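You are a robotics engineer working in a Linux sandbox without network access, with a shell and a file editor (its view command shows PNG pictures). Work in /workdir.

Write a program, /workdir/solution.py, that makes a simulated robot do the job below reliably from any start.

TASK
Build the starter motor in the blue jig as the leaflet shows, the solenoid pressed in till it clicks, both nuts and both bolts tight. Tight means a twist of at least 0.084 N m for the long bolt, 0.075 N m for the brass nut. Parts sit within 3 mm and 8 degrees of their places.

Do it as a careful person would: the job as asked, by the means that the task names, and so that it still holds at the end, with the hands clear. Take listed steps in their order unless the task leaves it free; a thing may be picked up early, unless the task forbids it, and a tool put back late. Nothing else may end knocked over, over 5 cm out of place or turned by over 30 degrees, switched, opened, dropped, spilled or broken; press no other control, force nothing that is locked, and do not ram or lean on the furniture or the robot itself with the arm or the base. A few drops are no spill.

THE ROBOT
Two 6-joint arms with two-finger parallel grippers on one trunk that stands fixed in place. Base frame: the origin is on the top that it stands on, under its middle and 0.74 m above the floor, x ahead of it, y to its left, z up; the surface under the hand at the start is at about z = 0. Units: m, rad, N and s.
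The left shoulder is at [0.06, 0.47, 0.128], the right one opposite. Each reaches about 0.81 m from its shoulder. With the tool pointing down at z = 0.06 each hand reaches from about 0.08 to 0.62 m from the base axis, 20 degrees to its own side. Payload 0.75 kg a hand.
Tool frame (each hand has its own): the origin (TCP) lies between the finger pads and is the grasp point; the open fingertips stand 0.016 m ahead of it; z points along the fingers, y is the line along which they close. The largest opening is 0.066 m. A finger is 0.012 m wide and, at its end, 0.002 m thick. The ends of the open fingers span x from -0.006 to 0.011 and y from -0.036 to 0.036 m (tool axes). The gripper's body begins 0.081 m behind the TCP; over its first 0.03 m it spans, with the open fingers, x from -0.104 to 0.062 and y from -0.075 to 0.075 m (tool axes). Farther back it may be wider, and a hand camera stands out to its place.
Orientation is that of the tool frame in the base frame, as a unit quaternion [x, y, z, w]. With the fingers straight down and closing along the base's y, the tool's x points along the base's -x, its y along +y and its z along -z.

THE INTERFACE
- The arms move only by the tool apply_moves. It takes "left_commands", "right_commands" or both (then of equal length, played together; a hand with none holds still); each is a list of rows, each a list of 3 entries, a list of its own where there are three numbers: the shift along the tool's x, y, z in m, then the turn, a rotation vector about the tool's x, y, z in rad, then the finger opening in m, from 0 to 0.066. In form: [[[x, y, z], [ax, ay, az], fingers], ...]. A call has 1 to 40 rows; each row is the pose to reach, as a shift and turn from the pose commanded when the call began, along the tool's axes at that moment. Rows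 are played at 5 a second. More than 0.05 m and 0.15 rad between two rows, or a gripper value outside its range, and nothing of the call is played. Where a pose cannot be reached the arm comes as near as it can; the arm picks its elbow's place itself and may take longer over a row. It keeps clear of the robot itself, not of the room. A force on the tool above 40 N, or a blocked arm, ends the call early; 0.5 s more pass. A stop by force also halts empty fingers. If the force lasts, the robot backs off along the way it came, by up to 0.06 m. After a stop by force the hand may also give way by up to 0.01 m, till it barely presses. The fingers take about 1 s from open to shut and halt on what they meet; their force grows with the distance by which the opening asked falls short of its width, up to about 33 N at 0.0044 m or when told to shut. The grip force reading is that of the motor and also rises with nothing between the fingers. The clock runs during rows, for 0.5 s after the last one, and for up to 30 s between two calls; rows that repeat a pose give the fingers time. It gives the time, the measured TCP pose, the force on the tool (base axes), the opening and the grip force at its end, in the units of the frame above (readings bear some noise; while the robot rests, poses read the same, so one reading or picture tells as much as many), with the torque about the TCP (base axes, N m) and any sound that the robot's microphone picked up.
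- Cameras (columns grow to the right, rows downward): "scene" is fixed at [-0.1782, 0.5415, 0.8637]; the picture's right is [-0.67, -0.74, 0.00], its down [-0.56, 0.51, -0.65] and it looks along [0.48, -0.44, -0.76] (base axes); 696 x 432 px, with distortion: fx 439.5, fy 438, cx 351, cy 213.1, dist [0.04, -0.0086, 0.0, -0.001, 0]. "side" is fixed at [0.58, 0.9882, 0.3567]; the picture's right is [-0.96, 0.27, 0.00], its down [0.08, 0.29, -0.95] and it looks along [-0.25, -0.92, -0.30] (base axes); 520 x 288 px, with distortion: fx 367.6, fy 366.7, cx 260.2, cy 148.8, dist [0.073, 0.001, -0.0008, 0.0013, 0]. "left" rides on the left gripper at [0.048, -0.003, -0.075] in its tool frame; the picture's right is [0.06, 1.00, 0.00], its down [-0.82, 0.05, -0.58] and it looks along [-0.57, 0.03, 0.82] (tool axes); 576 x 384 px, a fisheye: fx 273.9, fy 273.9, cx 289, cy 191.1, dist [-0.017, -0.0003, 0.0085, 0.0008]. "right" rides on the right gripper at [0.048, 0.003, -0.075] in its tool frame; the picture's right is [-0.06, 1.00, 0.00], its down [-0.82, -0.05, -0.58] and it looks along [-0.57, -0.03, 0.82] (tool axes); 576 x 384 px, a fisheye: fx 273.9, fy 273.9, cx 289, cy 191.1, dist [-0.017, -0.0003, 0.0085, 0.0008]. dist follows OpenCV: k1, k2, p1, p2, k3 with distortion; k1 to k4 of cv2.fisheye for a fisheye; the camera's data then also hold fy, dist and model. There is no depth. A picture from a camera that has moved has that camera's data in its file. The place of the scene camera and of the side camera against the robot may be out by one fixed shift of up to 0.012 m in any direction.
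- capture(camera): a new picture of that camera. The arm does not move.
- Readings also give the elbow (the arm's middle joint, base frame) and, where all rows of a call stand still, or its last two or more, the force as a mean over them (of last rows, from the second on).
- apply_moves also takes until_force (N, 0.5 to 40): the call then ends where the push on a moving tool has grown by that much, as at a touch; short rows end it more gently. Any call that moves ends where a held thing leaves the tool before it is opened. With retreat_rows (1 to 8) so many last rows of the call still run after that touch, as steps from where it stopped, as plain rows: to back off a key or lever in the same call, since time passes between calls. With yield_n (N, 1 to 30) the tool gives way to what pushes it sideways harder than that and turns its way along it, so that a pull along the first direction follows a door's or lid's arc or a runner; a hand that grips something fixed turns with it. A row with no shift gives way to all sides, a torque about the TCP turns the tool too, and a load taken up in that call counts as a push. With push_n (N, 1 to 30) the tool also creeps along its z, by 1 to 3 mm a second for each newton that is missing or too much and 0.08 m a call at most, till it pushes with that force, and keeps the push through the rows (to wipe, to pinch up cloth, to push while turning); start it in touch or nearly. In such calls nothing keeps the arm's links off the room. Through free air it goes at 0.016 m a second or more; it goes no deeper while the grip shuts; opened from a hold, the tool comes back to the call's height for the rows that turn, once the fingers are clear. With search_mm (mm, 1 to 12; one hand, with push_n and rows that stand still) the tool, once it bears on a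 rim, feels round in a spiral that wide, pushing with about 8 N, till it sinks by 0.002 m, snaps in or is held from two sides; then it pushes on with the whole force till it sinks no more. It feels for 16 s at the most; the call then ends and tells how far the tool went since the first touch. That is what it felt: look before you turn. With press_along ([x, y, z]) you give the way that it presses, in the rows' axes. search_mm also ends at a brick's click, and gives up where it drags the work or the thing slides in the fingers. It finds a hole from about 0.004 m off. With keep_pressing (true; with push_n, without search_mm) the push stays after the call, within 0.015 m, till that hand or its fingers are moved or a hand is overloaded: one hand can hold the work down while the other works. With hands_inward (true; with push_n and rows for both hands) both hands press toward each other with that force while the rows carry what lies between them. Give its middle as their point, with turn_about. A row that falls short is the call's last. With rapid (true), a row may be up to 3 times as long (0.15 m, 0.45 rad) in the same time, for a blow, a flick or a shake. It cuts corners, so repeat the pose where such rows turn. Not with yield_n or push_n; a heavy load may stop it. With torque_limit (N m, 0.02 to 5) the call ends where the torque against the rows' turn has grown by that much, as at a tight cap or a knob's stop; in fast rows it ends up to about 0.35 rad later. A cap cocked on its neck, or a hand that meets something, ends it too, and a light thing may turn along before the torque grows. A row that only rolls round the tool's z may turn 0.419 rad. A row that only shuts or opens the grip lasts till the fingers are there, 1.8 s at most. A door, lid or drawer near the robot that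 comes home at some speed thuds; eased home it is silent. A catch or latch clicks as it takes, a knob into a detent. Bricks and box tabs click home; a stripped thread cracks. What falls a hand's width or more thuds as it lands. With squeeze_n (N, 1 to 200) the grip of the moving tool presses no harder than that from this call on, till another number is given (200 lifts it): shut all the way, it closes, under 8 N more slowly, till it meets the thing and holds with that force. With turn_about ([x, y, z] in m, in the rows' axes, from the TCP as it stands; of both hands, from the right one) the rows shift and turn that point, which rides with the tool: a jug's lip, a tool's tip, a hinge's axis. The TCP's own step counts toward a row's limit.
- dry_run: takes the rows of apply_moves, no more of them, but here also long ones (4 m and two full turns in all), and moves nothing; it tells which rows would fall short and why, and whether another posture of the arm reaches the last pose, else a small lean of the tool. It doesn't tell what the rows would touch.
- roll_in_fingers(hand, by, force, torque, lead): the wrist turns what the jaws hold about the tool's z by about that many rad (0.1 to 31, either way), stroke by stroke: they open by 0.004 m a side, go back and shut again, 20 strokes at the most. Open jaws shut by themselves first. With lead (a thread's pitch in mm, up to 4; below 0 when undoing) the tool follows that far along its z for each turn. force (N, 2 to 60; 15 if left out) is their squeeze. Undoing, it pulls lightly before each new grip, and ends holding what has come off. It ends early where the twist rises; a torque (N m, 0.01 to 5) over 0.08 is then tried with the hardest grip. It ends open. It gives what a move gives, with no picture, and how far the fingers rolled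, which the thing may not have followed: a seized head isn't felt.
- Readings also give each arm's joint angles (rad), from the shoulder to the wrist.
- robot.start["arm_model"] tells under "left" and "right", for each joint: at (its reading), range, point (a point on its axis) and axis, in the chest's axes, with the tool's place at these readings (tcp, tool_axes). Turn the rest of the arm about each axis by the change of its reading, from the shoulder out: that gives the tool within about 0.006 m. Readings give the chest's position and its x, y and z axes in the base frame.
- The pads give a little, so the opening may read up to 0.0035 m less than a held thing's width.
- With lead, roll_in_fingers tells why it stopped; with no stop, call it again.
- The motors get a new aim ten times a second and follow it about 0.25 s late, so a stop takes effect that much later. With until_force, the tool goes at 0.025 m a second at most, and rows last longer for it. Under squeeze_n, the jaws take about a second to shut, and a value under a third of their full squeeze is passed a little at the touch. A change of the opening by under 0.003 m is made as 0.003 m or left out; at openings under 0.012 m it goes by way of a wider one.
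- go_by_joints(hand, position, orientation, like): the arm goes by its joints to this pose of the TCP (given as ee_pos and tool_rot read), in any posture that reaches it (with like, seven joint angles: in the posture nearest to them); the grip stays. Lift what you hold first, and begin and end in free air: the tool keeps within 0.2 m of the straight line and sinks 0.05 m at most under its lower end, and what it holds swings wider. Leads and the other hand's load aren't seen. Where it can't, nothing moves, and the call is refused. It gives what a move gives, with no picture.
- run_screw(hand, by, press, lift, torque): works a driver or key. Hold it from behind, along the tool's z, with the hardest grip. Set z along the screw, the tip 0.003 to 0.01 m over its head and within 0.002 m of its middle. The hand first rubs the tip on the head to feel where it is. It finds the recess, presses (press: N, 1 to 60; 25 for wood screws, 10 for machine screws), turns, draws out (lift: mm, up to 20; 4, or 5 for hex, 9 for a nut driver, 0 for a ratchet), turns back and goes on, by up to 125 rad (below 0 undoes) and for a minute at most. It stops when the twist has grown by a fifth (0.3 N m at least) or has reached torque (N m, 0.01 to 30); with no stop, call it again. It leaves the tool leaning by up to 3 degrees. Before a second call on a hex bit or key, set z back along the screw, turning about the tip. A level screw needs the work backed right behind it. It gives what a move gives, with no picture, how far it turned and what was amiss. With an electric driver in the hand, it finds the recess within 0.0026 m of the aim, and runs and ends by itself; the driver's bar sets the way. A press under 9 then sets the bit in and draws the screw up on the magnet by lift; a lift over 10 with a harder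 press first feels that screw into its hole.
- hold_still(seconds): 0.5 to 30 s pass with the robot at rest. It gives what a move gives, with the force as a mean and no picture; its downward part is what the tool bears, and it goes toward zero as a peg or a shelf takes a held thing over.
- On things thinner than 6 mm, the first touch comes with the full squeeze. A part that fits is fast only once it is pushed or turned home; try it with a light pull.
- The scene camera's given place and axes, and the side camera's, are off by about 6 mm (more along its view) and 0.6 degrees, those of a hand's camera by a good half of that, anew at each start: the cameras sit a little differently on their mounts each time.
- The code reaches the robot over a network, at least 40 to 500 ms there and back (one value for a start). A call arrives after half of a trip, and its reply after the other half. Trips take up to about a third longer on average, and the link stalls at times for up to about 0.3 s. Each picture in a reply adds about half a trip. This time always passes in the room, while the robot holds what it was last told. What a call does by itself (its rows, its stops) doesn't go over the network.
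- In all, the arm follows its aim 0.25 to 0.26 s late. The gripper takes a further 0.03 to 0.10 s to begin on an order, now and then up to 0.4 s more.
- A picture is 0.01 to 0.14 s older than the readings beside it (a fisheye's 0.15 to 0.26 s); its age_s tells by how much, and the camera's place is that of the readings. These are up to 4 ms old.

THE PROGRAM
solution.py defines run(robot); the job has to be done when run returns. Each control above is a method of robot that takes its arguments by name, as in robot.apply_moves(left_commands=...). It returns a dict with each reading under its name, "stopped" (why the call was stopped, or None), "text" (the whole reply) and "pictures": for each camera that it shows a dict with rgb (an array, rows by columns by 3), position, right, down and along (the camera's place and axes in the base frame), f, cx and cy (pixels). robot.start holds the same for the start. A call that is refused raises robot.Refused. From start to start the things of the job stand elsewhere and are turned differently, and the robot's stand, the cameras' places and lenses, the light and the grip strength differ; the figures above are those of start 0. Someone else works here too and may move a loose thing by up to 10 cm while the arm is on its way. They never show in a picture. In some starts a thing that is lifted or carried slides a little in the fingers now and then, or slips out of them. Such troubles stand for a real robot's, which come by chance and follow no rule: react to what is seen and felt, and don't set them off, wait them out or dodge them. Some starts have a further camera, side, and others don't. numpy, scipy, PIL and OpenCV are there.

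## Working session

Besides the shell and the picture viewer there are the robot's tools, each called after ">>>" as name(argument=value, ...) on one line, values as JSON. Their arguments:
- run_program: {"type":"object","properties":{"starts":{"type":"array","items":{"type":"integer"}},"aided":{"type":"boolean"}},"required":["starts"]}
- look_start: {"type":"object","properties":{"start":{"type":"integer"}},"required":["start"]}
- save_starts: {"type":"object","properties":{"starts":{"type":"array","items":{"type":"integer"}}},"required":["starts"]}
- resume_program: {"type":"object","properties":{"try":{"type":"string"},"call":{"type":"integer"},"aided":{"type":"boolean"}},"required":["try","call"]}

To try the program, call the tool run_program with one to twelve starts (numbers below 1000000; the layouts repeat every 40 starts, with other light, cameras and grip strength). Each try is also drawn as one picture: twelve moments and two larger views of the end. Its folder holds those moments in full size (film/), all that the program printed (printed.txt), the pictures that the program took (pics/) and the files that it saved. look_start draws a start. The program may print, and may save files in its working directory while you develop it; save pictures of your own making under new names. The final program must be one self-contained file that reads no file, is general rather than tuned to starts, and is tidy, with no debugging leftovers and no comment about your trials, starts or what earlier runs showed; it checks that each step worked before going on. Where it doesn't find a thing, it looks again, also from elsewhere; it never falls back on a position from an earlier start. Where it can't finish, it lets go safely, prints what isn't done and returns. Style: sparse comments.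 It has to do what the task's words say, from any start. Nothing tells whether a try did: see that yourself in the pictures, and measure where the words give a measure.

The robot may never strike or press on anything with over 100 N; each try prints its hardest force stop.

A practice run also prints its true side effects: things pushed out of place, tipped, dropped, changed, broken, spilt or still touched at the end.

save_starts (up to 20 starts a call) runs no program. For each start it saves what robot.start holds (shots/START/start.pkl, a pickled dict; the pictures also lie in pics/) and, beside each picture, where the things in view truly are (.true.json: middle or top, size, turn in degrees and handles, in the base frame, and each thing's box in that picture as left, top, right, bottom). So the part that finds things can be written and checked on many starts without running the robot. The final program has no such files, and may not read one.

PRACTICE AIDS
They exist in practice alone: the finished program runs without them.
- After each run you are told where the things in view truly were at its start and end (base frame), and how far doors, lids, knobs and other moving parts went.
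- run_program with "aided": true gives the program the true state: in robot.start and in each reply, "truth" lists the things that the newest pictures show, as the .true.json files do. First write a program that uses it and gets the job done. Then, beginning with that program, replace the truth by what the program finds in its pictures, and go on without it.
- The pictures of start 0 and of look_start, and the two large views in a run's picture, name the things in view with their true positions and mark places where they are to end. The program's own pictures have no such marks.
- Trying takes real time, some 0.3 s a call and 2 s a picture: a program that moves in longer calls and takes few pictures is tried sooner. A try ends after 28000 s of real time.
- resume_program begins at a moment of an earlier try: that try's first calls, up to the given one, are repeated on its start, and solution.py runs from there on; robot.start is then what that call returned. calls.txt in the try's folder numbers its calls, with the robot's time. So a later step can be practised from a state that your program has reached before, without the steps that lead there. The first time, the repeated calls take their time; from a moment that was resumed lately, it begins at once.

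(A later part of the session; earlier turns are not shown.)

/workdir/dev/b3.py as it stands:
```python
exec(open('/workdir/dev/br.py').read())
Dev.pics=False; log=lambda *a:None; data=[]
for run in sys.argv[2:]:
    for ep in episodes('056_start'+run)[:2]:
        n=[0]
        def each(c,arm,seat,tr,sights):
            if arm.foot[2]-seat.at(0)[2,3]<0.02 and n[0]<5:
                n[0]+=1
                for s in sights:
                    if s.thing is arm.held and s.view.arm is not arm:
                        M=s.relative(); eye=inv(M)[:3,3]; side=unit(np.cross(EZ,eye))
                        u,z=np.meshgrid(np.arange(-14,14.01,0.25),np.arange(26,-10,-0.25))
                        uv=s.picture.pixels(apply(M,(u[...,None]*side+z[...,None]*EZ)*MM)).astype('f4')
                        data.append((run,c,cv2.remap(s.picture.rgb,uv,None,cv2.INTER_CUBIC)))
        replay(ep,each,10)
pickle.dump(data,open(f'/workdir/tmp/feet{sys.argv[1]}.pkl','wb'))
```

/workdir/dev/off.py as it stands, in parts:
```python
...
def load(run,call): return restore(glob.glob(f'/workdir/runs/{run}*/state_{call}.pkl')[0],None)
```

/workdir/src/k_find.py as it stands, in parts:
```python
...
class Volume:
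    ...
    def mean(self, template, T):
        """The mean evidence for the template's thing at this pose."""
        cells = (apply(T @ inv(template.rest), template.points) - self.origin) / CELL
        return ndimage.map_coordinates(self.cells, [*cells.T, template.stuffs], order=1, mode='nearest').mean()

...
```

View /workdir/tmp/o.png

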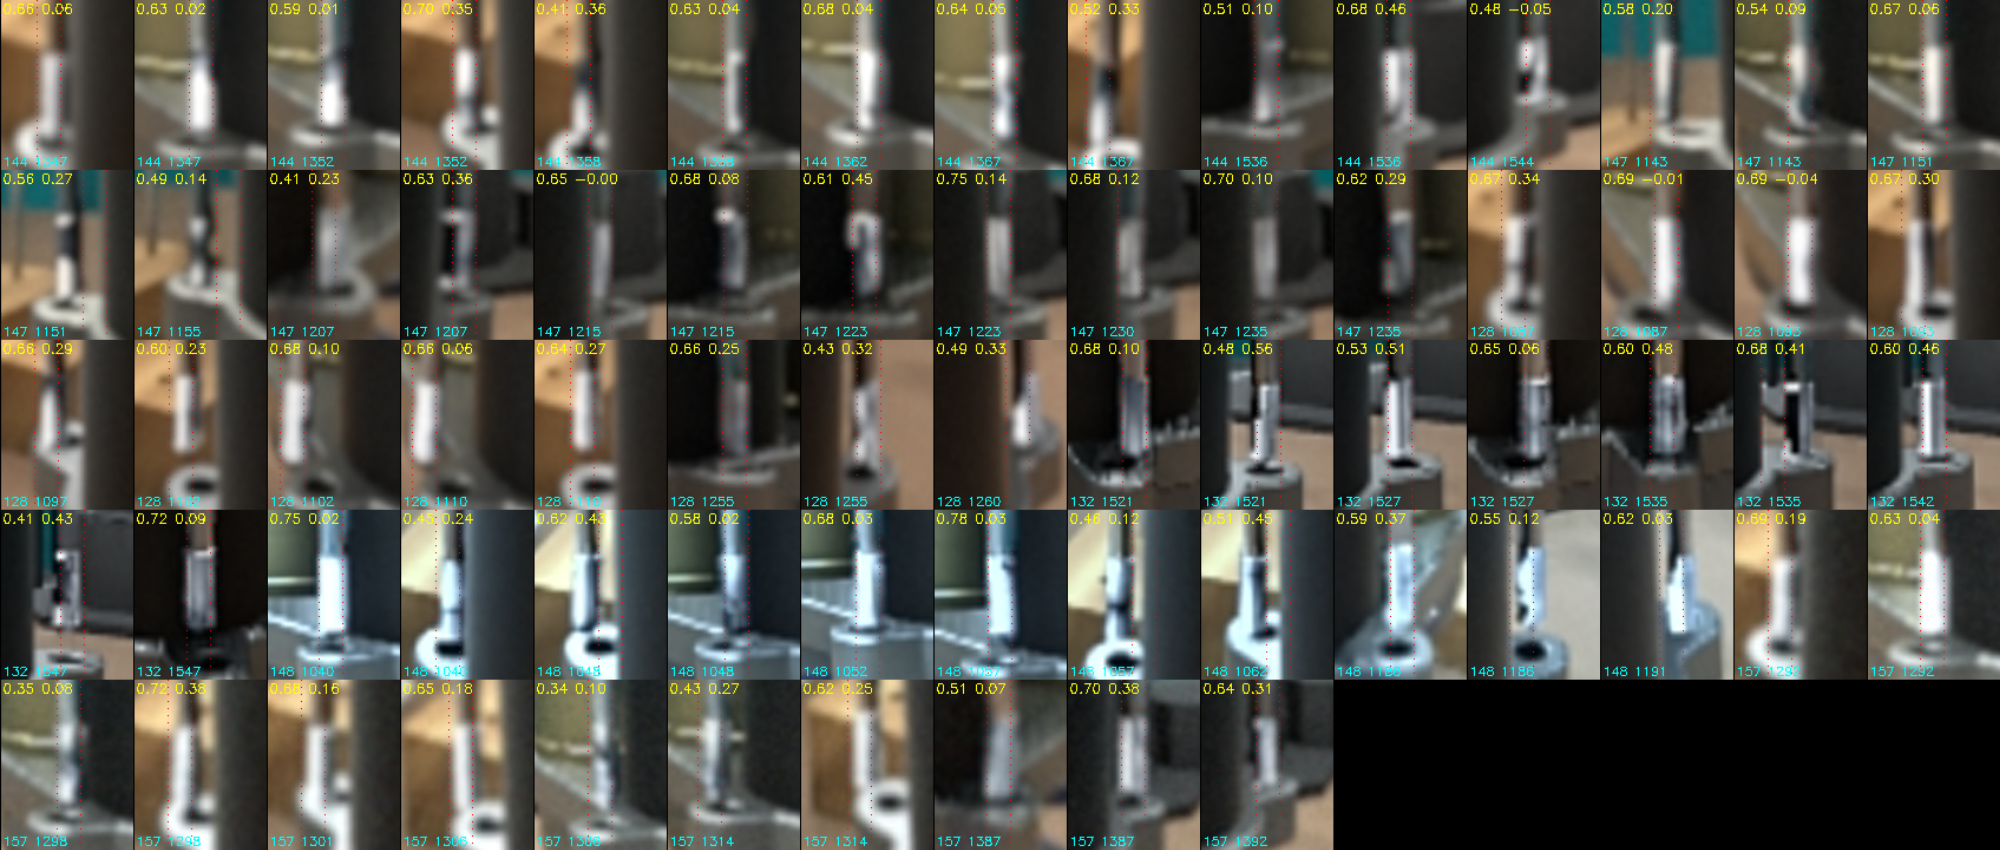

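```bash
cd /workdir; sed -i 's/data.append((run,c,cv2.remap(s.picture.rgb,uv,None,cv2.INTER_CUBIC)))/data.append((run,c,cv2.remap(s.picture.rgb,uv,None,cv2.INTER_CUBIC),side@unit(apply(inv(arm.part),seat.on.T[:3,3])*[1,1,0]),norm(eye)))/' dev/b3.py; (python3 dev/b3.py 0 144 147 128 & python3 dev/b3.py 1 132 148 157 158; wait)
cat > dev/b4.py <<'E'
import pickle,numpy as np,cv2
from scipy import ndimage
D=sum((pickle.load(open(f'/workdir/tmp/feet{i}.pkl','rb')) for i in (0,1)),[])
u=np.arange(-14,14.01,0.25); z=np.arange(26,-10,-0.25); out=[]
for run,c,im,inward,dist in sorted(D,key=lambda d:abs(d[3])):
    tone=np.sqrt(im[(z>4)&(z<14.5)][::2].min(-1).astype('f4'))
    slope=ndimage.gaussian_filter1d(tone,2,axis=1,order=1)*4
    slope=(slope/(np.abs(slope)+2)).mean(0)
    a,b=np.meshgrid(u,u,indexing='ij')
    score=slope[:,None]-slope-0.004*((a+b)/2)**2-0.06*(b-a-5)**2
    i,j=np.unravel_index(score.argmax(),score.shape); lo,hi=u[i],u[j]
    x=(lo+hi)/2+np.sign(inward)*(abs(inward)>0.5)*max(5.3-(hi-lo),0)/2
    im=cv2.resize(im[20:,16:-16],None,fx=1.7,fy=1.7,interpolation=cv2.INTER_CUBIC)
    for d in (-2.5,2.5): im[::6,int(round((x+d+10.125)*4*1.7-0.5))]=(255,0,0)
    cv2.putText(im,f'{score[i,j]:.2f} w{hi-lo:.1f} {inward:.2f}',(2,11),0,0.4,(255,255,0),1); cv2.putText(im,f'{run} {c} {dist:.2f}',(2,205),0,0.4,(0,255,255),1); im[:,0]=0
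    out.append(im)
cols=14; out+=[out[0]*0]*(-len(out)%cols)
cv2.imwrite('/workdir/tmp/o.png',np.vstack([np.hstack(out[i:i+cols]) for i in range(0,len(out),cols)])[:,:,::-1])
E
python3 dev/b4.py
```

```text
(no output)
```

View /workdir/tmp/o.png

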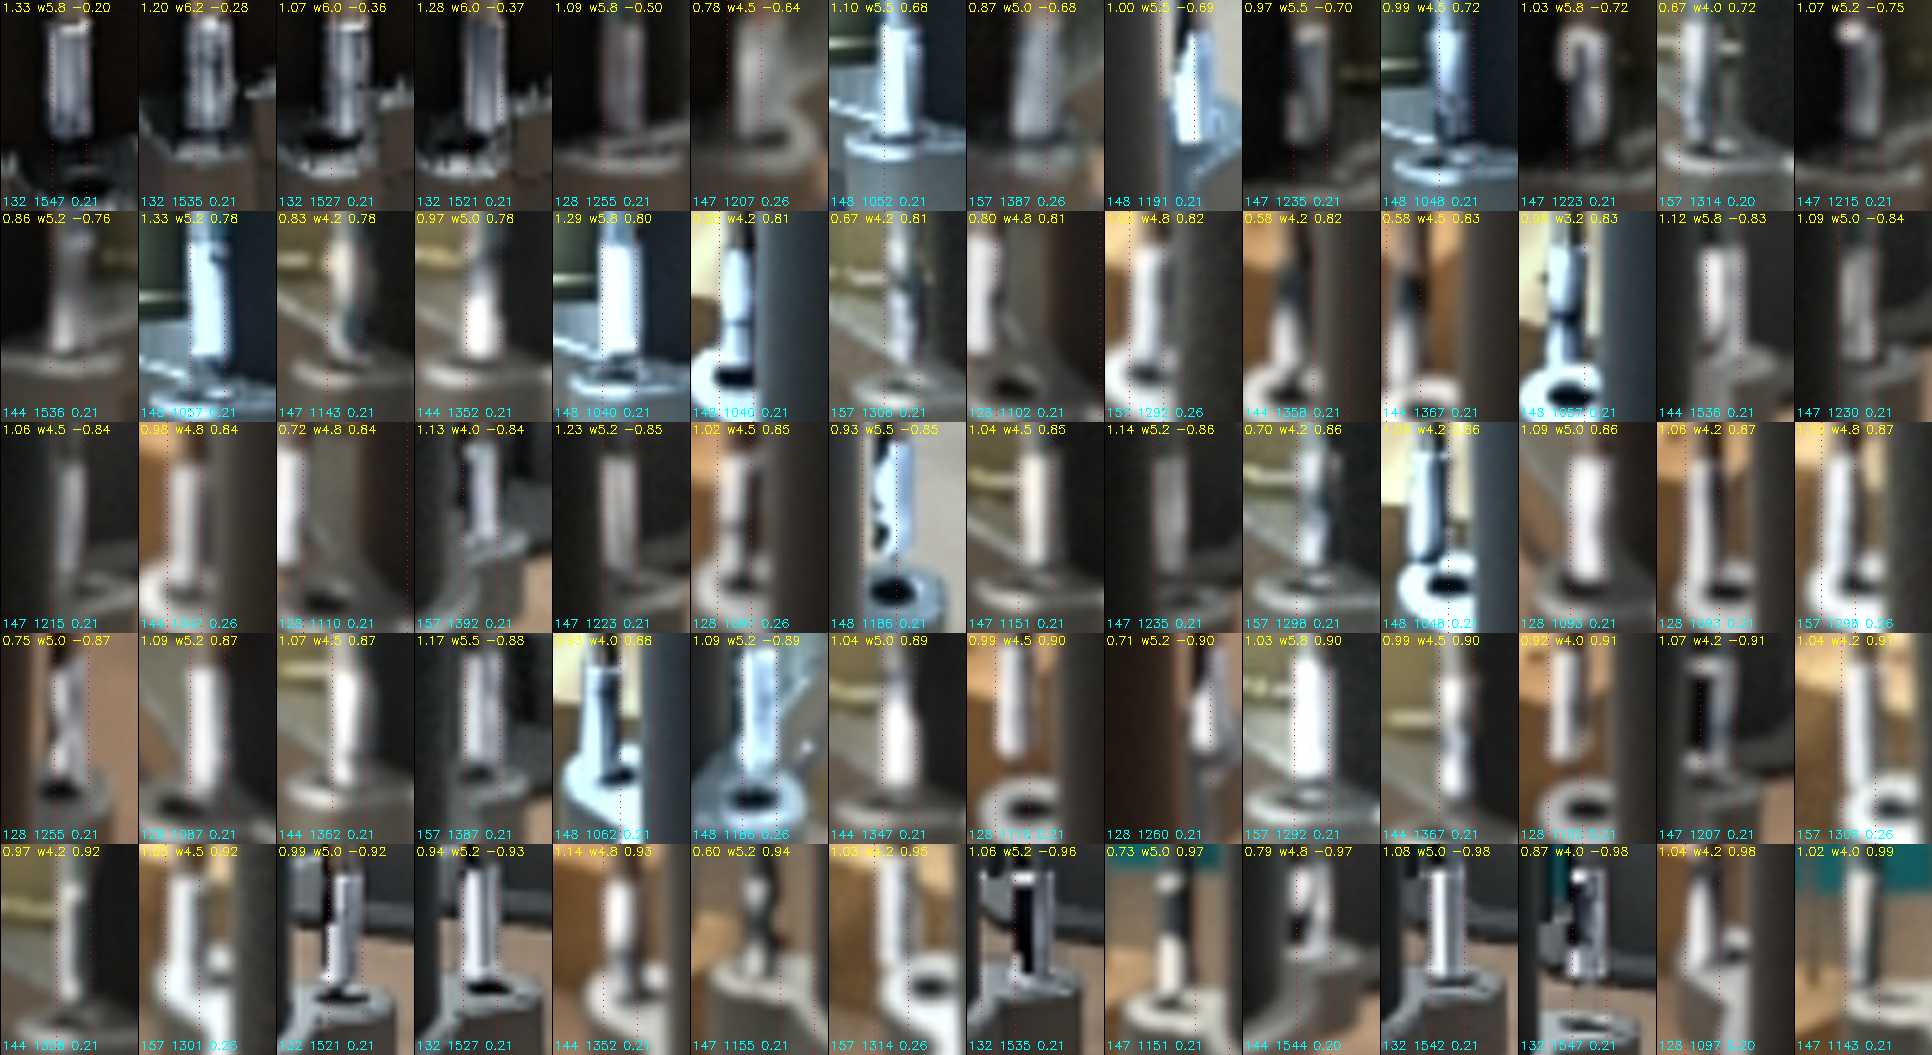

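```bash
cd /workdir; cat dev/ed.py; grep -n "def make_bolt" -A3 dev/models.tpl; cat src/a_geom.py | sed -n 1,110p; cat src/k_survey.py
```

```text
class Ed:
    def __init__(s,n): s.p='/workdir/src/'+n; s.s=open(s.p).read()
    def __enter__(s): return s
    def __exit__(s,t,*a):
        if t is None: open(s.p,'w').write(s.s)
    def rep(s,a,b,n=1):
        assert s.s.count(a)==n,(s.s.count(a),a)
        s.s=s.s.replace(a,b)
    def span(s,a,b,new):
        i=s.s.index(a); j=s.s.index(b,i+1) if b else len(s.s)
        s.s=s.s[:i]+new+s.s[j:]
134:def make_bolt():
135-    return Shape([tube(STEEL, «2.55», 0, «w0=125.4»), tube(STEEL, «6.74», «w0», «w0» + 1.5), hexagon(STEEL, «10.4», «w0» + 1.5, 134)], 1, 0.5)
136-
137-
"""Builds the geared starter motor in the blue jig.

Every thing is found by fitting a solid model to the edges in the pictures. Lengths are in
metres, except in the model tables, which are in millimetres. Poses are 4 x 4 matrices.
"""
import contextlib
import functools
import itertools
import re

import cv2
import numpy as np
from scipy import ndimage
from scipy.sparse.csgraph import dijkstra
from scipy.spatial import ConvexHull, cKDTree
from scipy.spatial.transform import Rotation

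cv2.setNumThreads(1)
MM = 1e-3
DEG = np.pi / 180
EX, EY, EZ = np.eye(3)


# ---------------------------------------------------------------- geometry

def unit(v):
    v = np.asarray(v, float)
    return v / np.maximum(np.linalg.norm(v, axis=-1, keepdims=True), 1e-12)


def norm(v):
    return float(np.linalg.norm(v))


def wrap(angle, period=2 * np.pi):
    return (angle + period / 2) % period - period / 2


def pose(place=(0, 0, 0), axes=None):
    T = np.eye(4)
    T[:3, 3] = place
    if axes is not None:
        T[:3, :3] = axes
    return T


def shift(x=0.0, y=0.0, z=0.0):
    return pose((x, y, z))


def turn(vector):
    return pose(axes=cv2.Rodrigues(np.asarray(vector, float))[0])


def rx(a):
    return turn(a * EX)


def ry(a):
    return turn(a * EY)


def rz(a):
    return turn(a * EZ)


def inv(T):
    back = np.swapaxes(T, -1, -2).copy()
    back[..., :3, 3] = -np.einsum('...i,...ij->...j', T[..., :3, 3], T[..., :3, :3])
    back[..., 3, :3] = 0
    return back


def apply(T, points):
    return np.asarray(points) @ np.swapaxes(T[..., :3, :3], -1, -2) + (T[:3, 3] if T.ndim == 2 else T[..., None, :3, 3])


def twist(xi):
    return pose(xi[:3], turn(xi[3:])[:3, :3])


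def untwist(T):
    return np.r_[T[:3, 3], Rotation.from_matrix(T[:3, :3]).as_rotvec()]


def adjoint(T):
    A = np.zeros((6, 6))
    A[:3, :3] = A[3:, 3:] = T[:3, :3]
    A[:3, 3:] = np.cross(T[:3, 3], T[:3, :3].T).T
    return A


def heading(v):
    return float(np.arctan2(v[1], v[0]))


def between(a, b):
    """The shortest turn that takes direction a to direction b."""
    axis = np.cross(a, b)
    return turn(unit(axis + 1e-9 * EX) * np.arctan2(norm(axis), np.dot(a, b)))


def lean_of(T):
    return float(np.arccos(np.clip(T[2, 2], -1, 1)))


def upright(T):
    """The pose with its z axis stood up, at the same place."""
    return pose(T[:3, 3], between(T[:3, 2], EZ)[:3, :3] @ T[:3, :3])



# ---------------------------------------------------------------- finding the parts

WAYS_OF_LOOKING = (-EZ, unit((-0.3, 0.6, -1)))


def view_of(room, arm, target, distances=(0.3, 0.34), rises=(55, 65, 77, 89), way=-EZ):
    """Brings the hand's camera to the target, looking along this way if it can; gives a list of one view or none."""
    q, frames = viewpoints(arm, target, distances, rises, 0.15)
    cost = 0.5 * np.abs((q - arm.q) * [1, 1, 1, 1, 1, 0.5]).max(1) - np.minimum(slack(q) / 0.2, 1)
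    q = q[np.argsort(cost + 8 * np.linalg.norm(frames[:, :3, 3] - target, axis=1) - 3 * frames[:, :3, 2] @ way)]
    if len(q):
        room.make_way(arm, q[:1])
    if arm.opening < OPEN:
        room.rise(arm)
        arm.set_fingers(OPEN)
    if not room.visit(arm, q):
        return []
    arm.forget()
    return [View(arm)]


def look_round(room, arm, way=-EZ):
    """Views of the arm's half of the bench."""
    targets = [(0.1, 0.2), (0.18, 0.08), (0.3, 0.12), (0.43, 0.07), (0.46, 0.2), (0.58, 0.27), (0.58, 0.44), (0.45, 0.54),
               (0.42, 0.37), (0.3, 0.54), (0.28, 0.4), (0.27, 0.26), (0.14, 0.31)]
    views = [view for x, y in targets for view in view_of(room, arm, np.array([x, y * arm.side, 0]), way=way)]
    room.park(arm)
    return views


def nearest_view(room, target, **wishes):
    """A view from the hand on the target's side or, failing that, from the other one."""
    for arm in sorted(room.arms, key=lambda arm: -arm.side * target[1]):
        if not arm.held and (views := view_of(room, arm, target, **wishes)):
            return views
    return []


def find_leaflet(room, jig):
    """Fits the leaflet, which stands behind the jig and before the wall."""
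    behind = jig.T @ rz(np.pi / 2)
    room.wall = np.r_[behind[:3, 0], behind[:3, 0] @ behind[:3, 3] + 0.405]
    picture = Picture(room.robot.capture(camera='scene')['pictures']['scene'])
    leaflet = Guess(behind @ shift(0.22, -0.02), (0.012, 0.04, 0.002), (0.003, 0.003, 0.03))
    sights = [Sight(picture, [picture.given], shape_of('leaflet'), [leaflet])]
    hunt(sights, leaflet, 10000)
    fit(sights, [leaflet])
    log('leaflet', tw(inv(behind) @ leaflet.T), sights[0].match())
    return Thing('leaflet', leaflet.T)


def wake(room):
    """Calibrates both arms at the jig; gives the views taken for that."""
    views = []
    for arm in room.arms:
        arm.find_aim()
        calibrate_mount(arm, room)
    for arm in room.arms:
        room.park(arm)
    jig = find_jig(room)
    room.things += [jig, find_leaflet(room, jig)]
    for arm in room.arms:
        calibrate_arm(room, arm, jig, views)
        room.park(arm)
    return views


def survey(room, names):
    """Finds these things, looking over the bench again from another side while any is missing."""
    views = wake(room)
    room.things += [Thing(name, shift(0.5), lost=True) for name in names]
    for way in WAYS_OF_LOOKING:
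        for arm in room.arms:
            views += look_round(room, arm, way * (1, arm.side, 1))
        recognise(room, views)
        room.learn(views)
        if not any(t.lost for t in room.things):
            break
    for thing in room.things:
        if thing.name in TURNED and not thing.lost:
            find_turn(room, views, thing)
    room.floor = 0.0


def search(room, thing, way, shunned):
    """Looks for a lost thing round its last place, then farther off, then all over the bench, but not at shunned spots."""
    views, last = [], np.clip(thing.middle, (0.12, -0.55, 0), (0.6, 0.55, 0))
    for arm in room.arms:
        room.rise(arm)
    for radius, count in ((0.07, 3), (0.16, 6), (None, 0)):
        for angle in range(count):
            views += nearest_view(room, last + (*polar(radius, 360 * angle / count), 0), way=way)
        for arm in room.arms * (not count):
            views += look_round(room, arm, way * (1, arm.side, 1))
        with contextlib.suppress(Trouble):
            recognise(room, views, shunned)
        if not thing.lost:
            return


def examine(room, thing):
    """Looks at a part from close by, from two sides, unless it plainly stands as it was found."""
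    plain = lean_of(thing.T) < 0.1 and not PARTS[thing.name].keyed and thing.name not in TURNED
    if thing.examined or plain:
        return
    views, axis = [], heading(thing.T[:3, 2] if lean_of(thing.T) > 0.5 else -thing.middle)
    for angle in (-50, 50):
        way = -unit((*polar(1, axis / DEG + angle), 1.3))
        views += nearest_view(room, thing.middle, distances=(0.19, 0.23), rises=(45, 55, 70), way=way)
    if views:
        before = thing.T
        adjust(room, views)
        if thing.name in TURNED:
            find_turn(room, views, thing)
        seen = agreement(settle(room, views, thing, 0.001, 0.03))
        log('examine', thing.name, len(views), tw(inv(before) @ thing.T), seen, lean_of(thing.T) / DEG)
        if seen < 0.3:
            thing.T, thing.lost = before, True
            raise Trouble(f"the {thing.name} isn't where it was")
    thing.examined = True
```

```bash
cd /workdir; cat src/k_find.py
```

```text
# ---------------------------------------------------------------- telling parts from the bench

TONES = np.array([[0.3, 0.5, 0.2], [1, 0, -1], [-0.5, 1, -0.5]], 'f4')
# Swatches of each stuff: log brightness, red over blue and greenness, all against the bench's.
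SWATCHES = {
    DARK: [(-0.5, -0.29, 0), (-0.9, -0.3, 0), (-1.6, -0.25, 0), (-0.65, 0.01, 0), (-1.3, 0.03, 0.01)],
    STEEL: [(0.5, -0.35, 0.01), (0.1, -0.35, 0.01), (-0.5, -0.3, 0.02), (-0.4, 0, -0.01)],
    BRASS: [(0.2, 0.2, 0.14), (0, 0.45, 0.24), (-0.3, 0.73, 0.32)],
    COPPER: [(0.1, 0.35, -0.01), (-0.3, 0.4, -0.02), (-0.7, 0.6, -0.03)],
    CREAM: [(0.35, -0.21, 0.06), (0.05, -0.15, 0.07)],
    BLUE: [(-0.1, -0.7, -0.04), (-0.3, -1.1, -0.03), (-0.8, -1, 0)],
    WOOD: [(0.3, 0.16, 0.06), (0.2, 0.1, 0.08), (-0.45, 0.36, 0.07)],
    GOLD: [(0.6, -0.21, 0.05), (0.3, -0.08, 0.11), (-0.1, -0.04, 0.11), (-0.5, 0.22, 0.1)],
    OLIVE: [(-0.1, 0.35, 0.16), (-0.5, 0.35, 0.15), (-0.8, 0.46, 0.17)],
    WHITE: [(0.5, -0.38, 0), (0.25, -0.42, -0.01)]}
SHADES = np.array([0.08, 0.04, 0.0125], 'f4')
CELL = 0.005


def bell(x, spread):
    return np.exp(-0.5 * ((x / np.float32(spread)) ** 2).sum(-1)) / np.float32(np.prod(spread))


@functools.cache
def likelihoods():
    """For every step of colour, its log likelihood on the bare bench and on each stuff."""
    tones = ((np.indices((64, 64, 64)).reshape(3, -1).T - 40) * SHADES + (0, 0.32, 0.1)).astype('f4')
    bench = sum(bell(tones - (-0.15 * n, 0.02 * n, 0), np.multiply((0.07, 0.03, 0.01), 1 + 0.2 * n)) * 0.2 ** n for n in range(5))
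    stuffs = [np.mean([bell(tones - swatch, (0.24, 0.07, 0.02) + np.abs(swatch) * (0.05, 0.2, 0.2)) for swatch in swatches], 0)
              for swatches in SWATCHES.values()]
    return np.log(np.array([bench, *stuffs], 'f4').T + 12)


class Patchwork:
    """A view at half size: its colours, where its rays meet the bench, and the bench's own colour there."""

    def __init__(self, room, view):
        picture, self.view = view.picture, view
        self.tones = cv2.transform(np.log(cv2.resize(picture.rgb, None, fx=0.5, fy=0.5, interpolation=cv2.INTER_AREA) + np.float32(6)), TONES)
        pixels = np.moveaxis(np.mgrid[0.5:picture.size[1]:2, 0.5:picture.size[0]:2][::-1], 0, -1)
        camera, other = Sight.product(view.camera), room.other(view.arm)
        self.eye, self.rays = camera[:3, 3], (picture.rays(pixels) @ camera[:3, :3].T).astype('f4')
        reach = self.eye[2] / np.maximum(-self.rays[..., 2], 0.2)
        self.ground = self.eye + reach[..., None] * self.rays
        self.open = picture.shows(pixels) & (self.rays[..., 2] < -0.2)
        for *centre, radius in np.r_[room.posts * (1, 1, 1, 1.09), room.balls(other, other.q), room.balls(view.arm, view.q)[:len(UPPER_ARM) + 3]]:
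            along = self.rays @ (centre - self.eye)
            depth = np.sqrt(np.maximum(along ** 2 - norm(centre - self.eye) ** 2 + radius ** 2, 0))
            self.open &= (depth == 0) | (along < 0) | (along - depth > reach)
        self.open &= ~self.under(room.named('leaflet')[0])
        inner = self.open & (np.abs(self.ground - room.named('jig')[0].middle) < (0.35, 0.55, 1)).all(-1)
        self.usual = np.median(self.tones[inner if inner.any() else self.open], 0)
        self.bench = np.broadcast_to(self.usual, self.tones.shape)
        for spread in ((0.5, 0.12, 0.04), (0.25, 0.08, 0.03), (0.15, 0.06, 0.02), (0.12, 0.05, 0.02)):
            weight = (self.open * bell(self.tones - self.bench, spread) * np.prod(spread))[..., None]
            sums = np.concatenate([weight * (self.tones - self.usual), weight], -1).astype('f4')
            sums = cv2.resize(cv2.GaussianBlur(cv2.resize(sums, None, fx=0.25, fy=0.25, interpolation=cv2.INTER_AREA), (0, 0), 3.5), None, fx=4, fy=4)
            self.bench = self.usual + sums[..., :3] / (sums[..., 3:] + 0.003)

    def under(self, thing):
        """The pixels that a known thing covers, with a rim."""
        ray, covered = thing.middle - self.eye, np.zeros(self.open.shape, np.uint8)
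        k = self.open & (self.rays @ unit(ray) > np.sqrt(max(0, 1 - (thing.shape.radius / norm(ray)) ** 2)))
        back = inv(thing.T)
        covered[k] = thing.shape.hides(apply(back, self.ground[k]), apply(back, self.eye))
        return cv2.dilate(covered, np.ones((5, 5))) > 0

    def evidence(self, things):
        """For each pixel, its weight and the weighted evidence for each stuff, beyond what the known things explain."""
        steps = np.clip((self.tones - self.bench - (0, 0.32, 0.1)) / SHADES + 40.5, 0, 63).astype(int)
        odds = likelihoods()[steps @ (4096, 64, 1)]
        known, covered = odds[..., 0].copy(), np.zeros(self.open.shape, bool)
        for thing in things:
            k = self.under(thing)
            known[k], covered[k] = np.maximum(known[k], odds[k][:, np.unique(thing.shape.skin_stuff)].max(1)), True
        odds = np.clip(odds - known[..., None], np.where(covered, 0, -3)[..., None].astype('f4'), 3)
        odds[..., 0] = 1
        return odds * (self.open * np.where(covered, 0.4, 1).astype('f4'))[..., None]


class Template:
    """A shape at rest, as points that show from above, each with its stuff."""

    def __init__(self, name, rest, yaws, doubt):
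        self.name, self.rest, self.doubt = name, rest, doubt
        self.turns = spin(2, np.arange(yaws) * 2 * np.pi / yaws)
        shape, weights = shape_of(name), 0
        for way in unit([EZ, *(np.r_[polar(0.6, a), 1] for a in range(0, 360, 60))]) @ rest[:3, :3]:
            seen = ~shape.hides(shape.skin + 1.5 * shape.cell * shape.skin_normals, shape.centre + 0.3 * way)
            weights = weights + seen * np.maximum(shape.skin_normals @ way, 0)
        k = np.searchsorted(np.cumsum(weights), (np.arange(100) + 0.5) / 100 * weights.sum())
        self.points, self.stuffs = apply(rest, shape.skin[k] - 0.001 * shape.skin_normals[k]), shape.skin_stuff[k]
        self.size = len(thinned(apply(rest, shape.skin) * (1, 1, 0), 0.004)) ** 0.5


@functools.cache
def templates(name):
    """The ways in which a thing may lie."""
    shape = shape_of(name)
    turns = {'nose': 36, 'brushes': 16, 'cover': 16, 'rack': 48, 'pad': 24, 'stand': 24}.get(name, 1)
    found = [Template(name, shape.resting(EZ), turns, 0)] * (name != 'bolt')
    if name in PARTS:
        for up in (EX, -EZ, -EX, EY, -EY)[:1 if name == 'bolt' else 5 if PARTS[name].keyed else 2]:
            rest = shape.resting(up)
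            if all(rest[2, :3] @ other.rest[2, :3] < 0.9 for other in found):
                found.append(Template(name, rest, *((turns, 0.5) if lean_of(rest) > 2.9 else (24, 0.3 if shape.rough else 0.15))))
    return found


class Volume:
    """The evidence for each stuff in every cell of the space over the bench."""

    def __init__(self, room, views):
        self.origin, size = np.array([-0.08, -0.75, 0]), (170, 300)
        self.things = [t for t in room.things if not (t.lost or t.covered or t.name == 'leaflet')]
        self.cells = np.zeros((*size, 28, 11), 'f4')
        for view in views:
            patchwork = Patchwork(room, view)
            evidence, back = patchwork.evidence(self.things), inv(Sight.product(view.camera))
            middle = np.clip((np.median(patchwork.ground[patchwork.open], 0) - self.origin)[:2] // CELL, 0, size).astype(int)
            part = tuple(slice(max(m - 65, 0), min(m + 65, n)) for m, n in zip(middle, size))
            ground = apply(back, np.moveaxis(np.mgrid[(*part, slice(1))], 0, -1)[:, :, 0] * CELL + self.origin)
            for level in range(self.cells.shape[2]):
                points = (ground + level * CELL * back[:3, 2]).astype('f4')
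                pixels = (view.picture.pixels(points) / 2 - 0.25).astype('f4')
                weight = np.minimum(0.09 / (points * points).sum(-1, keepdims=True), 1) ** 1.5
                self.cells[(*part, level)] += weight * cv2.remap(evidence, pixels, None, cv2.INTER_LINEAR)
        for row in self.cells:
            row /= row[..., :1] + 0.3
        best = self.cells[..., 1:].max(-1)
        patches, _ = ndimage.label(ndimage.binary_opening(best[..., 0] < -1.5, iterations=2))
        bare = np.isin(patches, np.flatnonzero(np.bincount(patches.ravel()) > 400)[1:])
        if not bare.any():
            raise Trouble("the bench isn't in view")
        bench = cv2.fillConvexPoly(np.zeros(size, np.uint8), cv2.convexHull(np.argwhere(bare)[:, ::-1]), 1)
        sites = np.argwhere(ndimage.binary_erosion(bench, iterations=2) & ndimage.binary_dilation(best.max(-1) > 0.3))
        self.sites = np.c_[sites * CELL + self.origin[:2], np.zeros(len(sites))]
        self.sites = self.sites[(np.linalg.norm(self.sites[:, None] - room.posts[:, :3], axis=-1) > room.posts[:, 3]).all(1)]
        for thing in self.things:
            for _ in range(15 * (thing.name in ('jig', 'rack', 'pad'))):
                solid = thing.shape.distance(apply(inv(thing.T), self.sites + 0.002 * EZ), 0.001) < 0
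                self.sites[solid, 2] += 0.004

    def mean(self, template, T):
        """The mean evidence for the template's thing at this pose."""
        cells = (apply(T @ inv(template.rest), template.points) - self.origin) / CELL
        return ndimage.map_coordinates(self.cells, [*cells.T, template.stuffs], order=1, mode='nearest').mean()

    def search(self, template):
        """The mean evidence for the template at each site, and the best turn there."""
        strides, flat = np.array(self.cells.strides[:3]) // self.cells.itemsize, self.cells.ravel()
        starts = np.round((self.sites - self.origin) / CELL).astype(int) @ strides
        offsets = np.round(apply(template.turns, template.points) / CELL).astype(int) @ strides + template.stuffs
        scores = np.array([sum(flat.take(starts + offset, mode='clip') for offset in row) / len(row) for row in offsets])
        return scores.max(0), scores.argmax(0)


def best_views(views, thing, count):
    """The views that show most of a thing."""
    def worth(view):
        points = apply(inv(Sight.product(view.camera)) @ thing.T, thing.shape.skin[:60])
        return view.picture.shows(view.picture.pixels(points)).mean() ** 2 / norm(points.mean(0)) ** 2

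    return [view for view in sorted(views, key=worth, reverse=True)[:count] if worth(view) > 0.5]


def settle(room, views, thing, place=0.004, twirl=0.15, lean=0.03):
    """Fits a thing that is roughly placed to the edges in the views; gives its sights."""
    guess = Guess(thing.T, (place, place, 0.0015 + 0.02 * lean), (lean, lean, twirl), thing.shape.middle)
    sights = sights_of(room, best_views(views, thing, 4), [thing], {thing: [guess]})
    nudges = [Guess(s.view.tool.T, 0.001, 0.002) for s in sights]
    for s, nudge in zip(sights, nudges):
        s.camera, s.rough = [nudge, s.view.arm.mount], 0.0
    for _ in range(1 if lean < 0.1 else 3):
        hunt(sights, guess, 1600)
    fit(sights, [guess, *nudges], (2, 1.5, 1, 0.7))
    thing.T = guess.T
    return sights


def credit(sights):
    """The agreement, less where other things hide most of what should be seen."""
    whole = sum(len(outline(s.picture, s.shape, s.relative())) for s in sights)
    return agreement(sights) * min(1, 2.5 * sum(len(s.k) for s in sights) / (whole + 1))


def touches(room, thing, gap):
    skin = apply(thing.T, thing.shape.skin[:300])
    return any(t.shape.distance(apply(inv(t.T), skin), gap).min() < gap for t in room.things
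               if t is not thing and not t.lost and norm(t.middle - thing.middle) < t.shape.radius + thing.shape.radius + gap)


def stand_up(room, thing):
    """Puts a thing that stands free and nearly upright on the bench exactly so."""
    if lean_of(thing.T) < 0.2 and thing.T[2, 3] < 0.0025 and not touches(room, thing, 0.002):
        level = pose(axes=upright(thing.T)[:3, :3])
        thing.T = shift(*(thing.middle - apply(level, thing.shape.middle))[:2]) @ level


def clashes(thing, other):
    """Whether two things would have to reach into each other."""
    if norm(thing.middle - other.middle) > thing.shape.radius + other.shape.radius:
        return False
    small, large = sorted((thing, other), key=lambda t: t.shape.radius)
    points = apply(small.T, small.shape.skin[:300])
    away = large.shape.distance(apply(inv(large.T), points), 0.02)
    if large.name not in PARTS:
        return (away < (0.015 if large.name == 'leaflet' else -0.003)).mean() > 0.25
    rim = ConvexHull(apply(large.T, large.shape.skin)[:, :2]).equations
    return (away < 0.002).mean() > 0.2 or ((points[:, :2] @ rim[:, :2].T + rim[:, 2]).max(1) < 0).mean() > 0.5


def identify(room, views, missing, shunned):
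    """Finds as many of the missing things as the views show, the surest first; gives those found."""
    volume, found = Volume(room, views), []
    kinds = [template for name in sorted({t.name for t in missing}) for template in templates(name)]
    means, turns = (np.array(table) for table in zip(*map(volume.search, kinds)))
    worth = np.array([kind.size * (1 - kind.doubt) for kind in kinds])
    hopes, checked = (means + 0.3) * (means > 0) * worth[:, None], []
    for spot in shunned:
        hopes[:, np.linalg.norm((volume.sites - spot)[:, :2], axis=1) < 0.02] = 0
    for _ in range(400):
        wanted = {t.name: t for t in missing if t not in found}
        hopes[[kind.name not in wanted for kind in kinds]] = 0
        checked = [c for c in checked if c[1].name in wanted and not any(clashes(c[1], t) for t in found[-1:])]
        score, best = max(checked, key=lambda c: c[0], default=(0, None))
        if score > hopes.max(initial=0):
            thing = wanted[best.name]
            thing.T, thing.lost, thing.examined = best.T, False, False
            found.append(thing)
            log('found', thing.name, score, best.note, thing.middle / MM, lean_of(thing.T) / DEG)
            checked = [c for c in checked if c[1] is not best]
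            hopes[:, cKDTree(apply(thing.T, thing.shape.skin)[:, :2]).query(volume.sites[:, :2])[0] < 0.004 * (thing.name in PARTS)] = 0
            continue
        if not hopes.any():
            break
        k, site = np.unravel_index(hopes.argmax(), hopes.shape)
        kind, place = kinds[k], volume.sites[site]
        thing = Thing(kind.name, pose(place) @ kind.turns[turns[k, site]] @ kind.rest)
        hopes[k, np.linalg.norm(volume.sites - place, axis=1) < 0.5 * thing.shape.radius + 0.008] = 0
        if not any(clashes(thing, t) for t in room.things if not t.lost):
            edges, mean = credit(settle(room, views, thing)), volume.mean(kind, thing.T)
            if kind.name in PARTS and edges < 0.5 < mean and touches(room, thing, 0.006):
                leaning = Thing(kind.name, thing.T)
                if (better := credit(settle(room, views, leaning, 0.005, 0.2, 0.2))) > edges + 0.08:
                    thing, edges, mean = leaning, better, volume.mean(kind, leaning.T)
            thing.note = np.array([edges * 10, mean])
            Dev.tried.append((thing.name, thing.T, edges, mean, kind.size))
            if edges > 0.36 and mean > 0.1:
                checked.append((mean * worth[k] * min(1, (edges - 0.25) / 0.45), thing))
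    return found


def adjust(room, views):
    """Fits the loose things and the views' hands together."""
    things = [t for t in room.things if not (t.lost or t.seated) and t.name not in ('jig', 'leaflet')]
    guesses = {t: [Guess(t.T, (0.004, 0.004, 0.0005), (0.02, 0.02, 0.05), t.shape.middle)] for t in things}
    built = [t for t in room.things if t.name == 'jig' or t.seated and not t.covered]
    sights = sights_of(room, views, [*built, *things], guesses)
    fit(sights, [*(chain[0] for chain in guesses.values()), *(view.tool for view in views)], (2.5, 2, 1.5, 1, 0.7))
    for thing in things:
        thing.T = guesses[thing][0].T
        stand_up(room, thing)


def find_bolts(room, views, missing):
    """Looks for the missing bolts in the holes of their stand."""
    for stand, x in itertools.product(room.named('stand'), (-0.022, 0.022)):
        bolt, lost = Thing('bolt', stand.T @ shift(x, 0, 0.004)), [t for t in missing if t.name == 'bolt' and t.lost]
        taken = any(norm(t.middle - bolt.middle) < 0.02 for t in room.named('bolt') if not t.lost)
        if lost and not stand.lost and not taken and (edges := agreement(settle(room, views, bolt, 0.002, 0.4))) > 0.36:
            lost[0].T, lost[0].lost = bolt.T, False
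            log('bolt', edges, tw(inv(stand.T) @ bolt.T))


TURNED = ('carrier', 'solenoid', 'cover')
TIERS = (['rack', 'pad', 'stand', 'nose'],
         ['barrel', 'solenoid', 'cover', 'brushes', 'ring', 'bearing', 'armature', 'pinion', 'carrier'],
         ['plunger', 'planet', 'nut', 'bolt'])


def recognise(room, views, shunned=()):
    """Looks for all that is lost in these views, the large things first."""
    for tier in TIERS:
        find_bolts(room, views, [t for t in room.things if t.name in tier])
        missing = [t for t in room.things if t.lost and t.name in tier]
        if missing and identify(room, views, missing, shunned):
            adjust(room, views)


def find_turn(room, views, thing):
    """Tries a thing that looks much the same all round at every turn about its own axis."""
    start, trials = thing.T, []
    for angle in np.arange(8 if thing.name == 'carrier' else 24) * 15 * DEG:
        thing.T = start @ rz(angle)
        trials.append((support(settle(room, views, thing, 0.001, 0.12, 0.02 if lean_of(start) < 0.5 else 0.09)), thing.T))
    thing.T = max(trials, key=lambda trial: trial[0])[1]
    log('turn', thing.name, (np.array([t[0] for t in trials]) * 1000).astype(int))
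```

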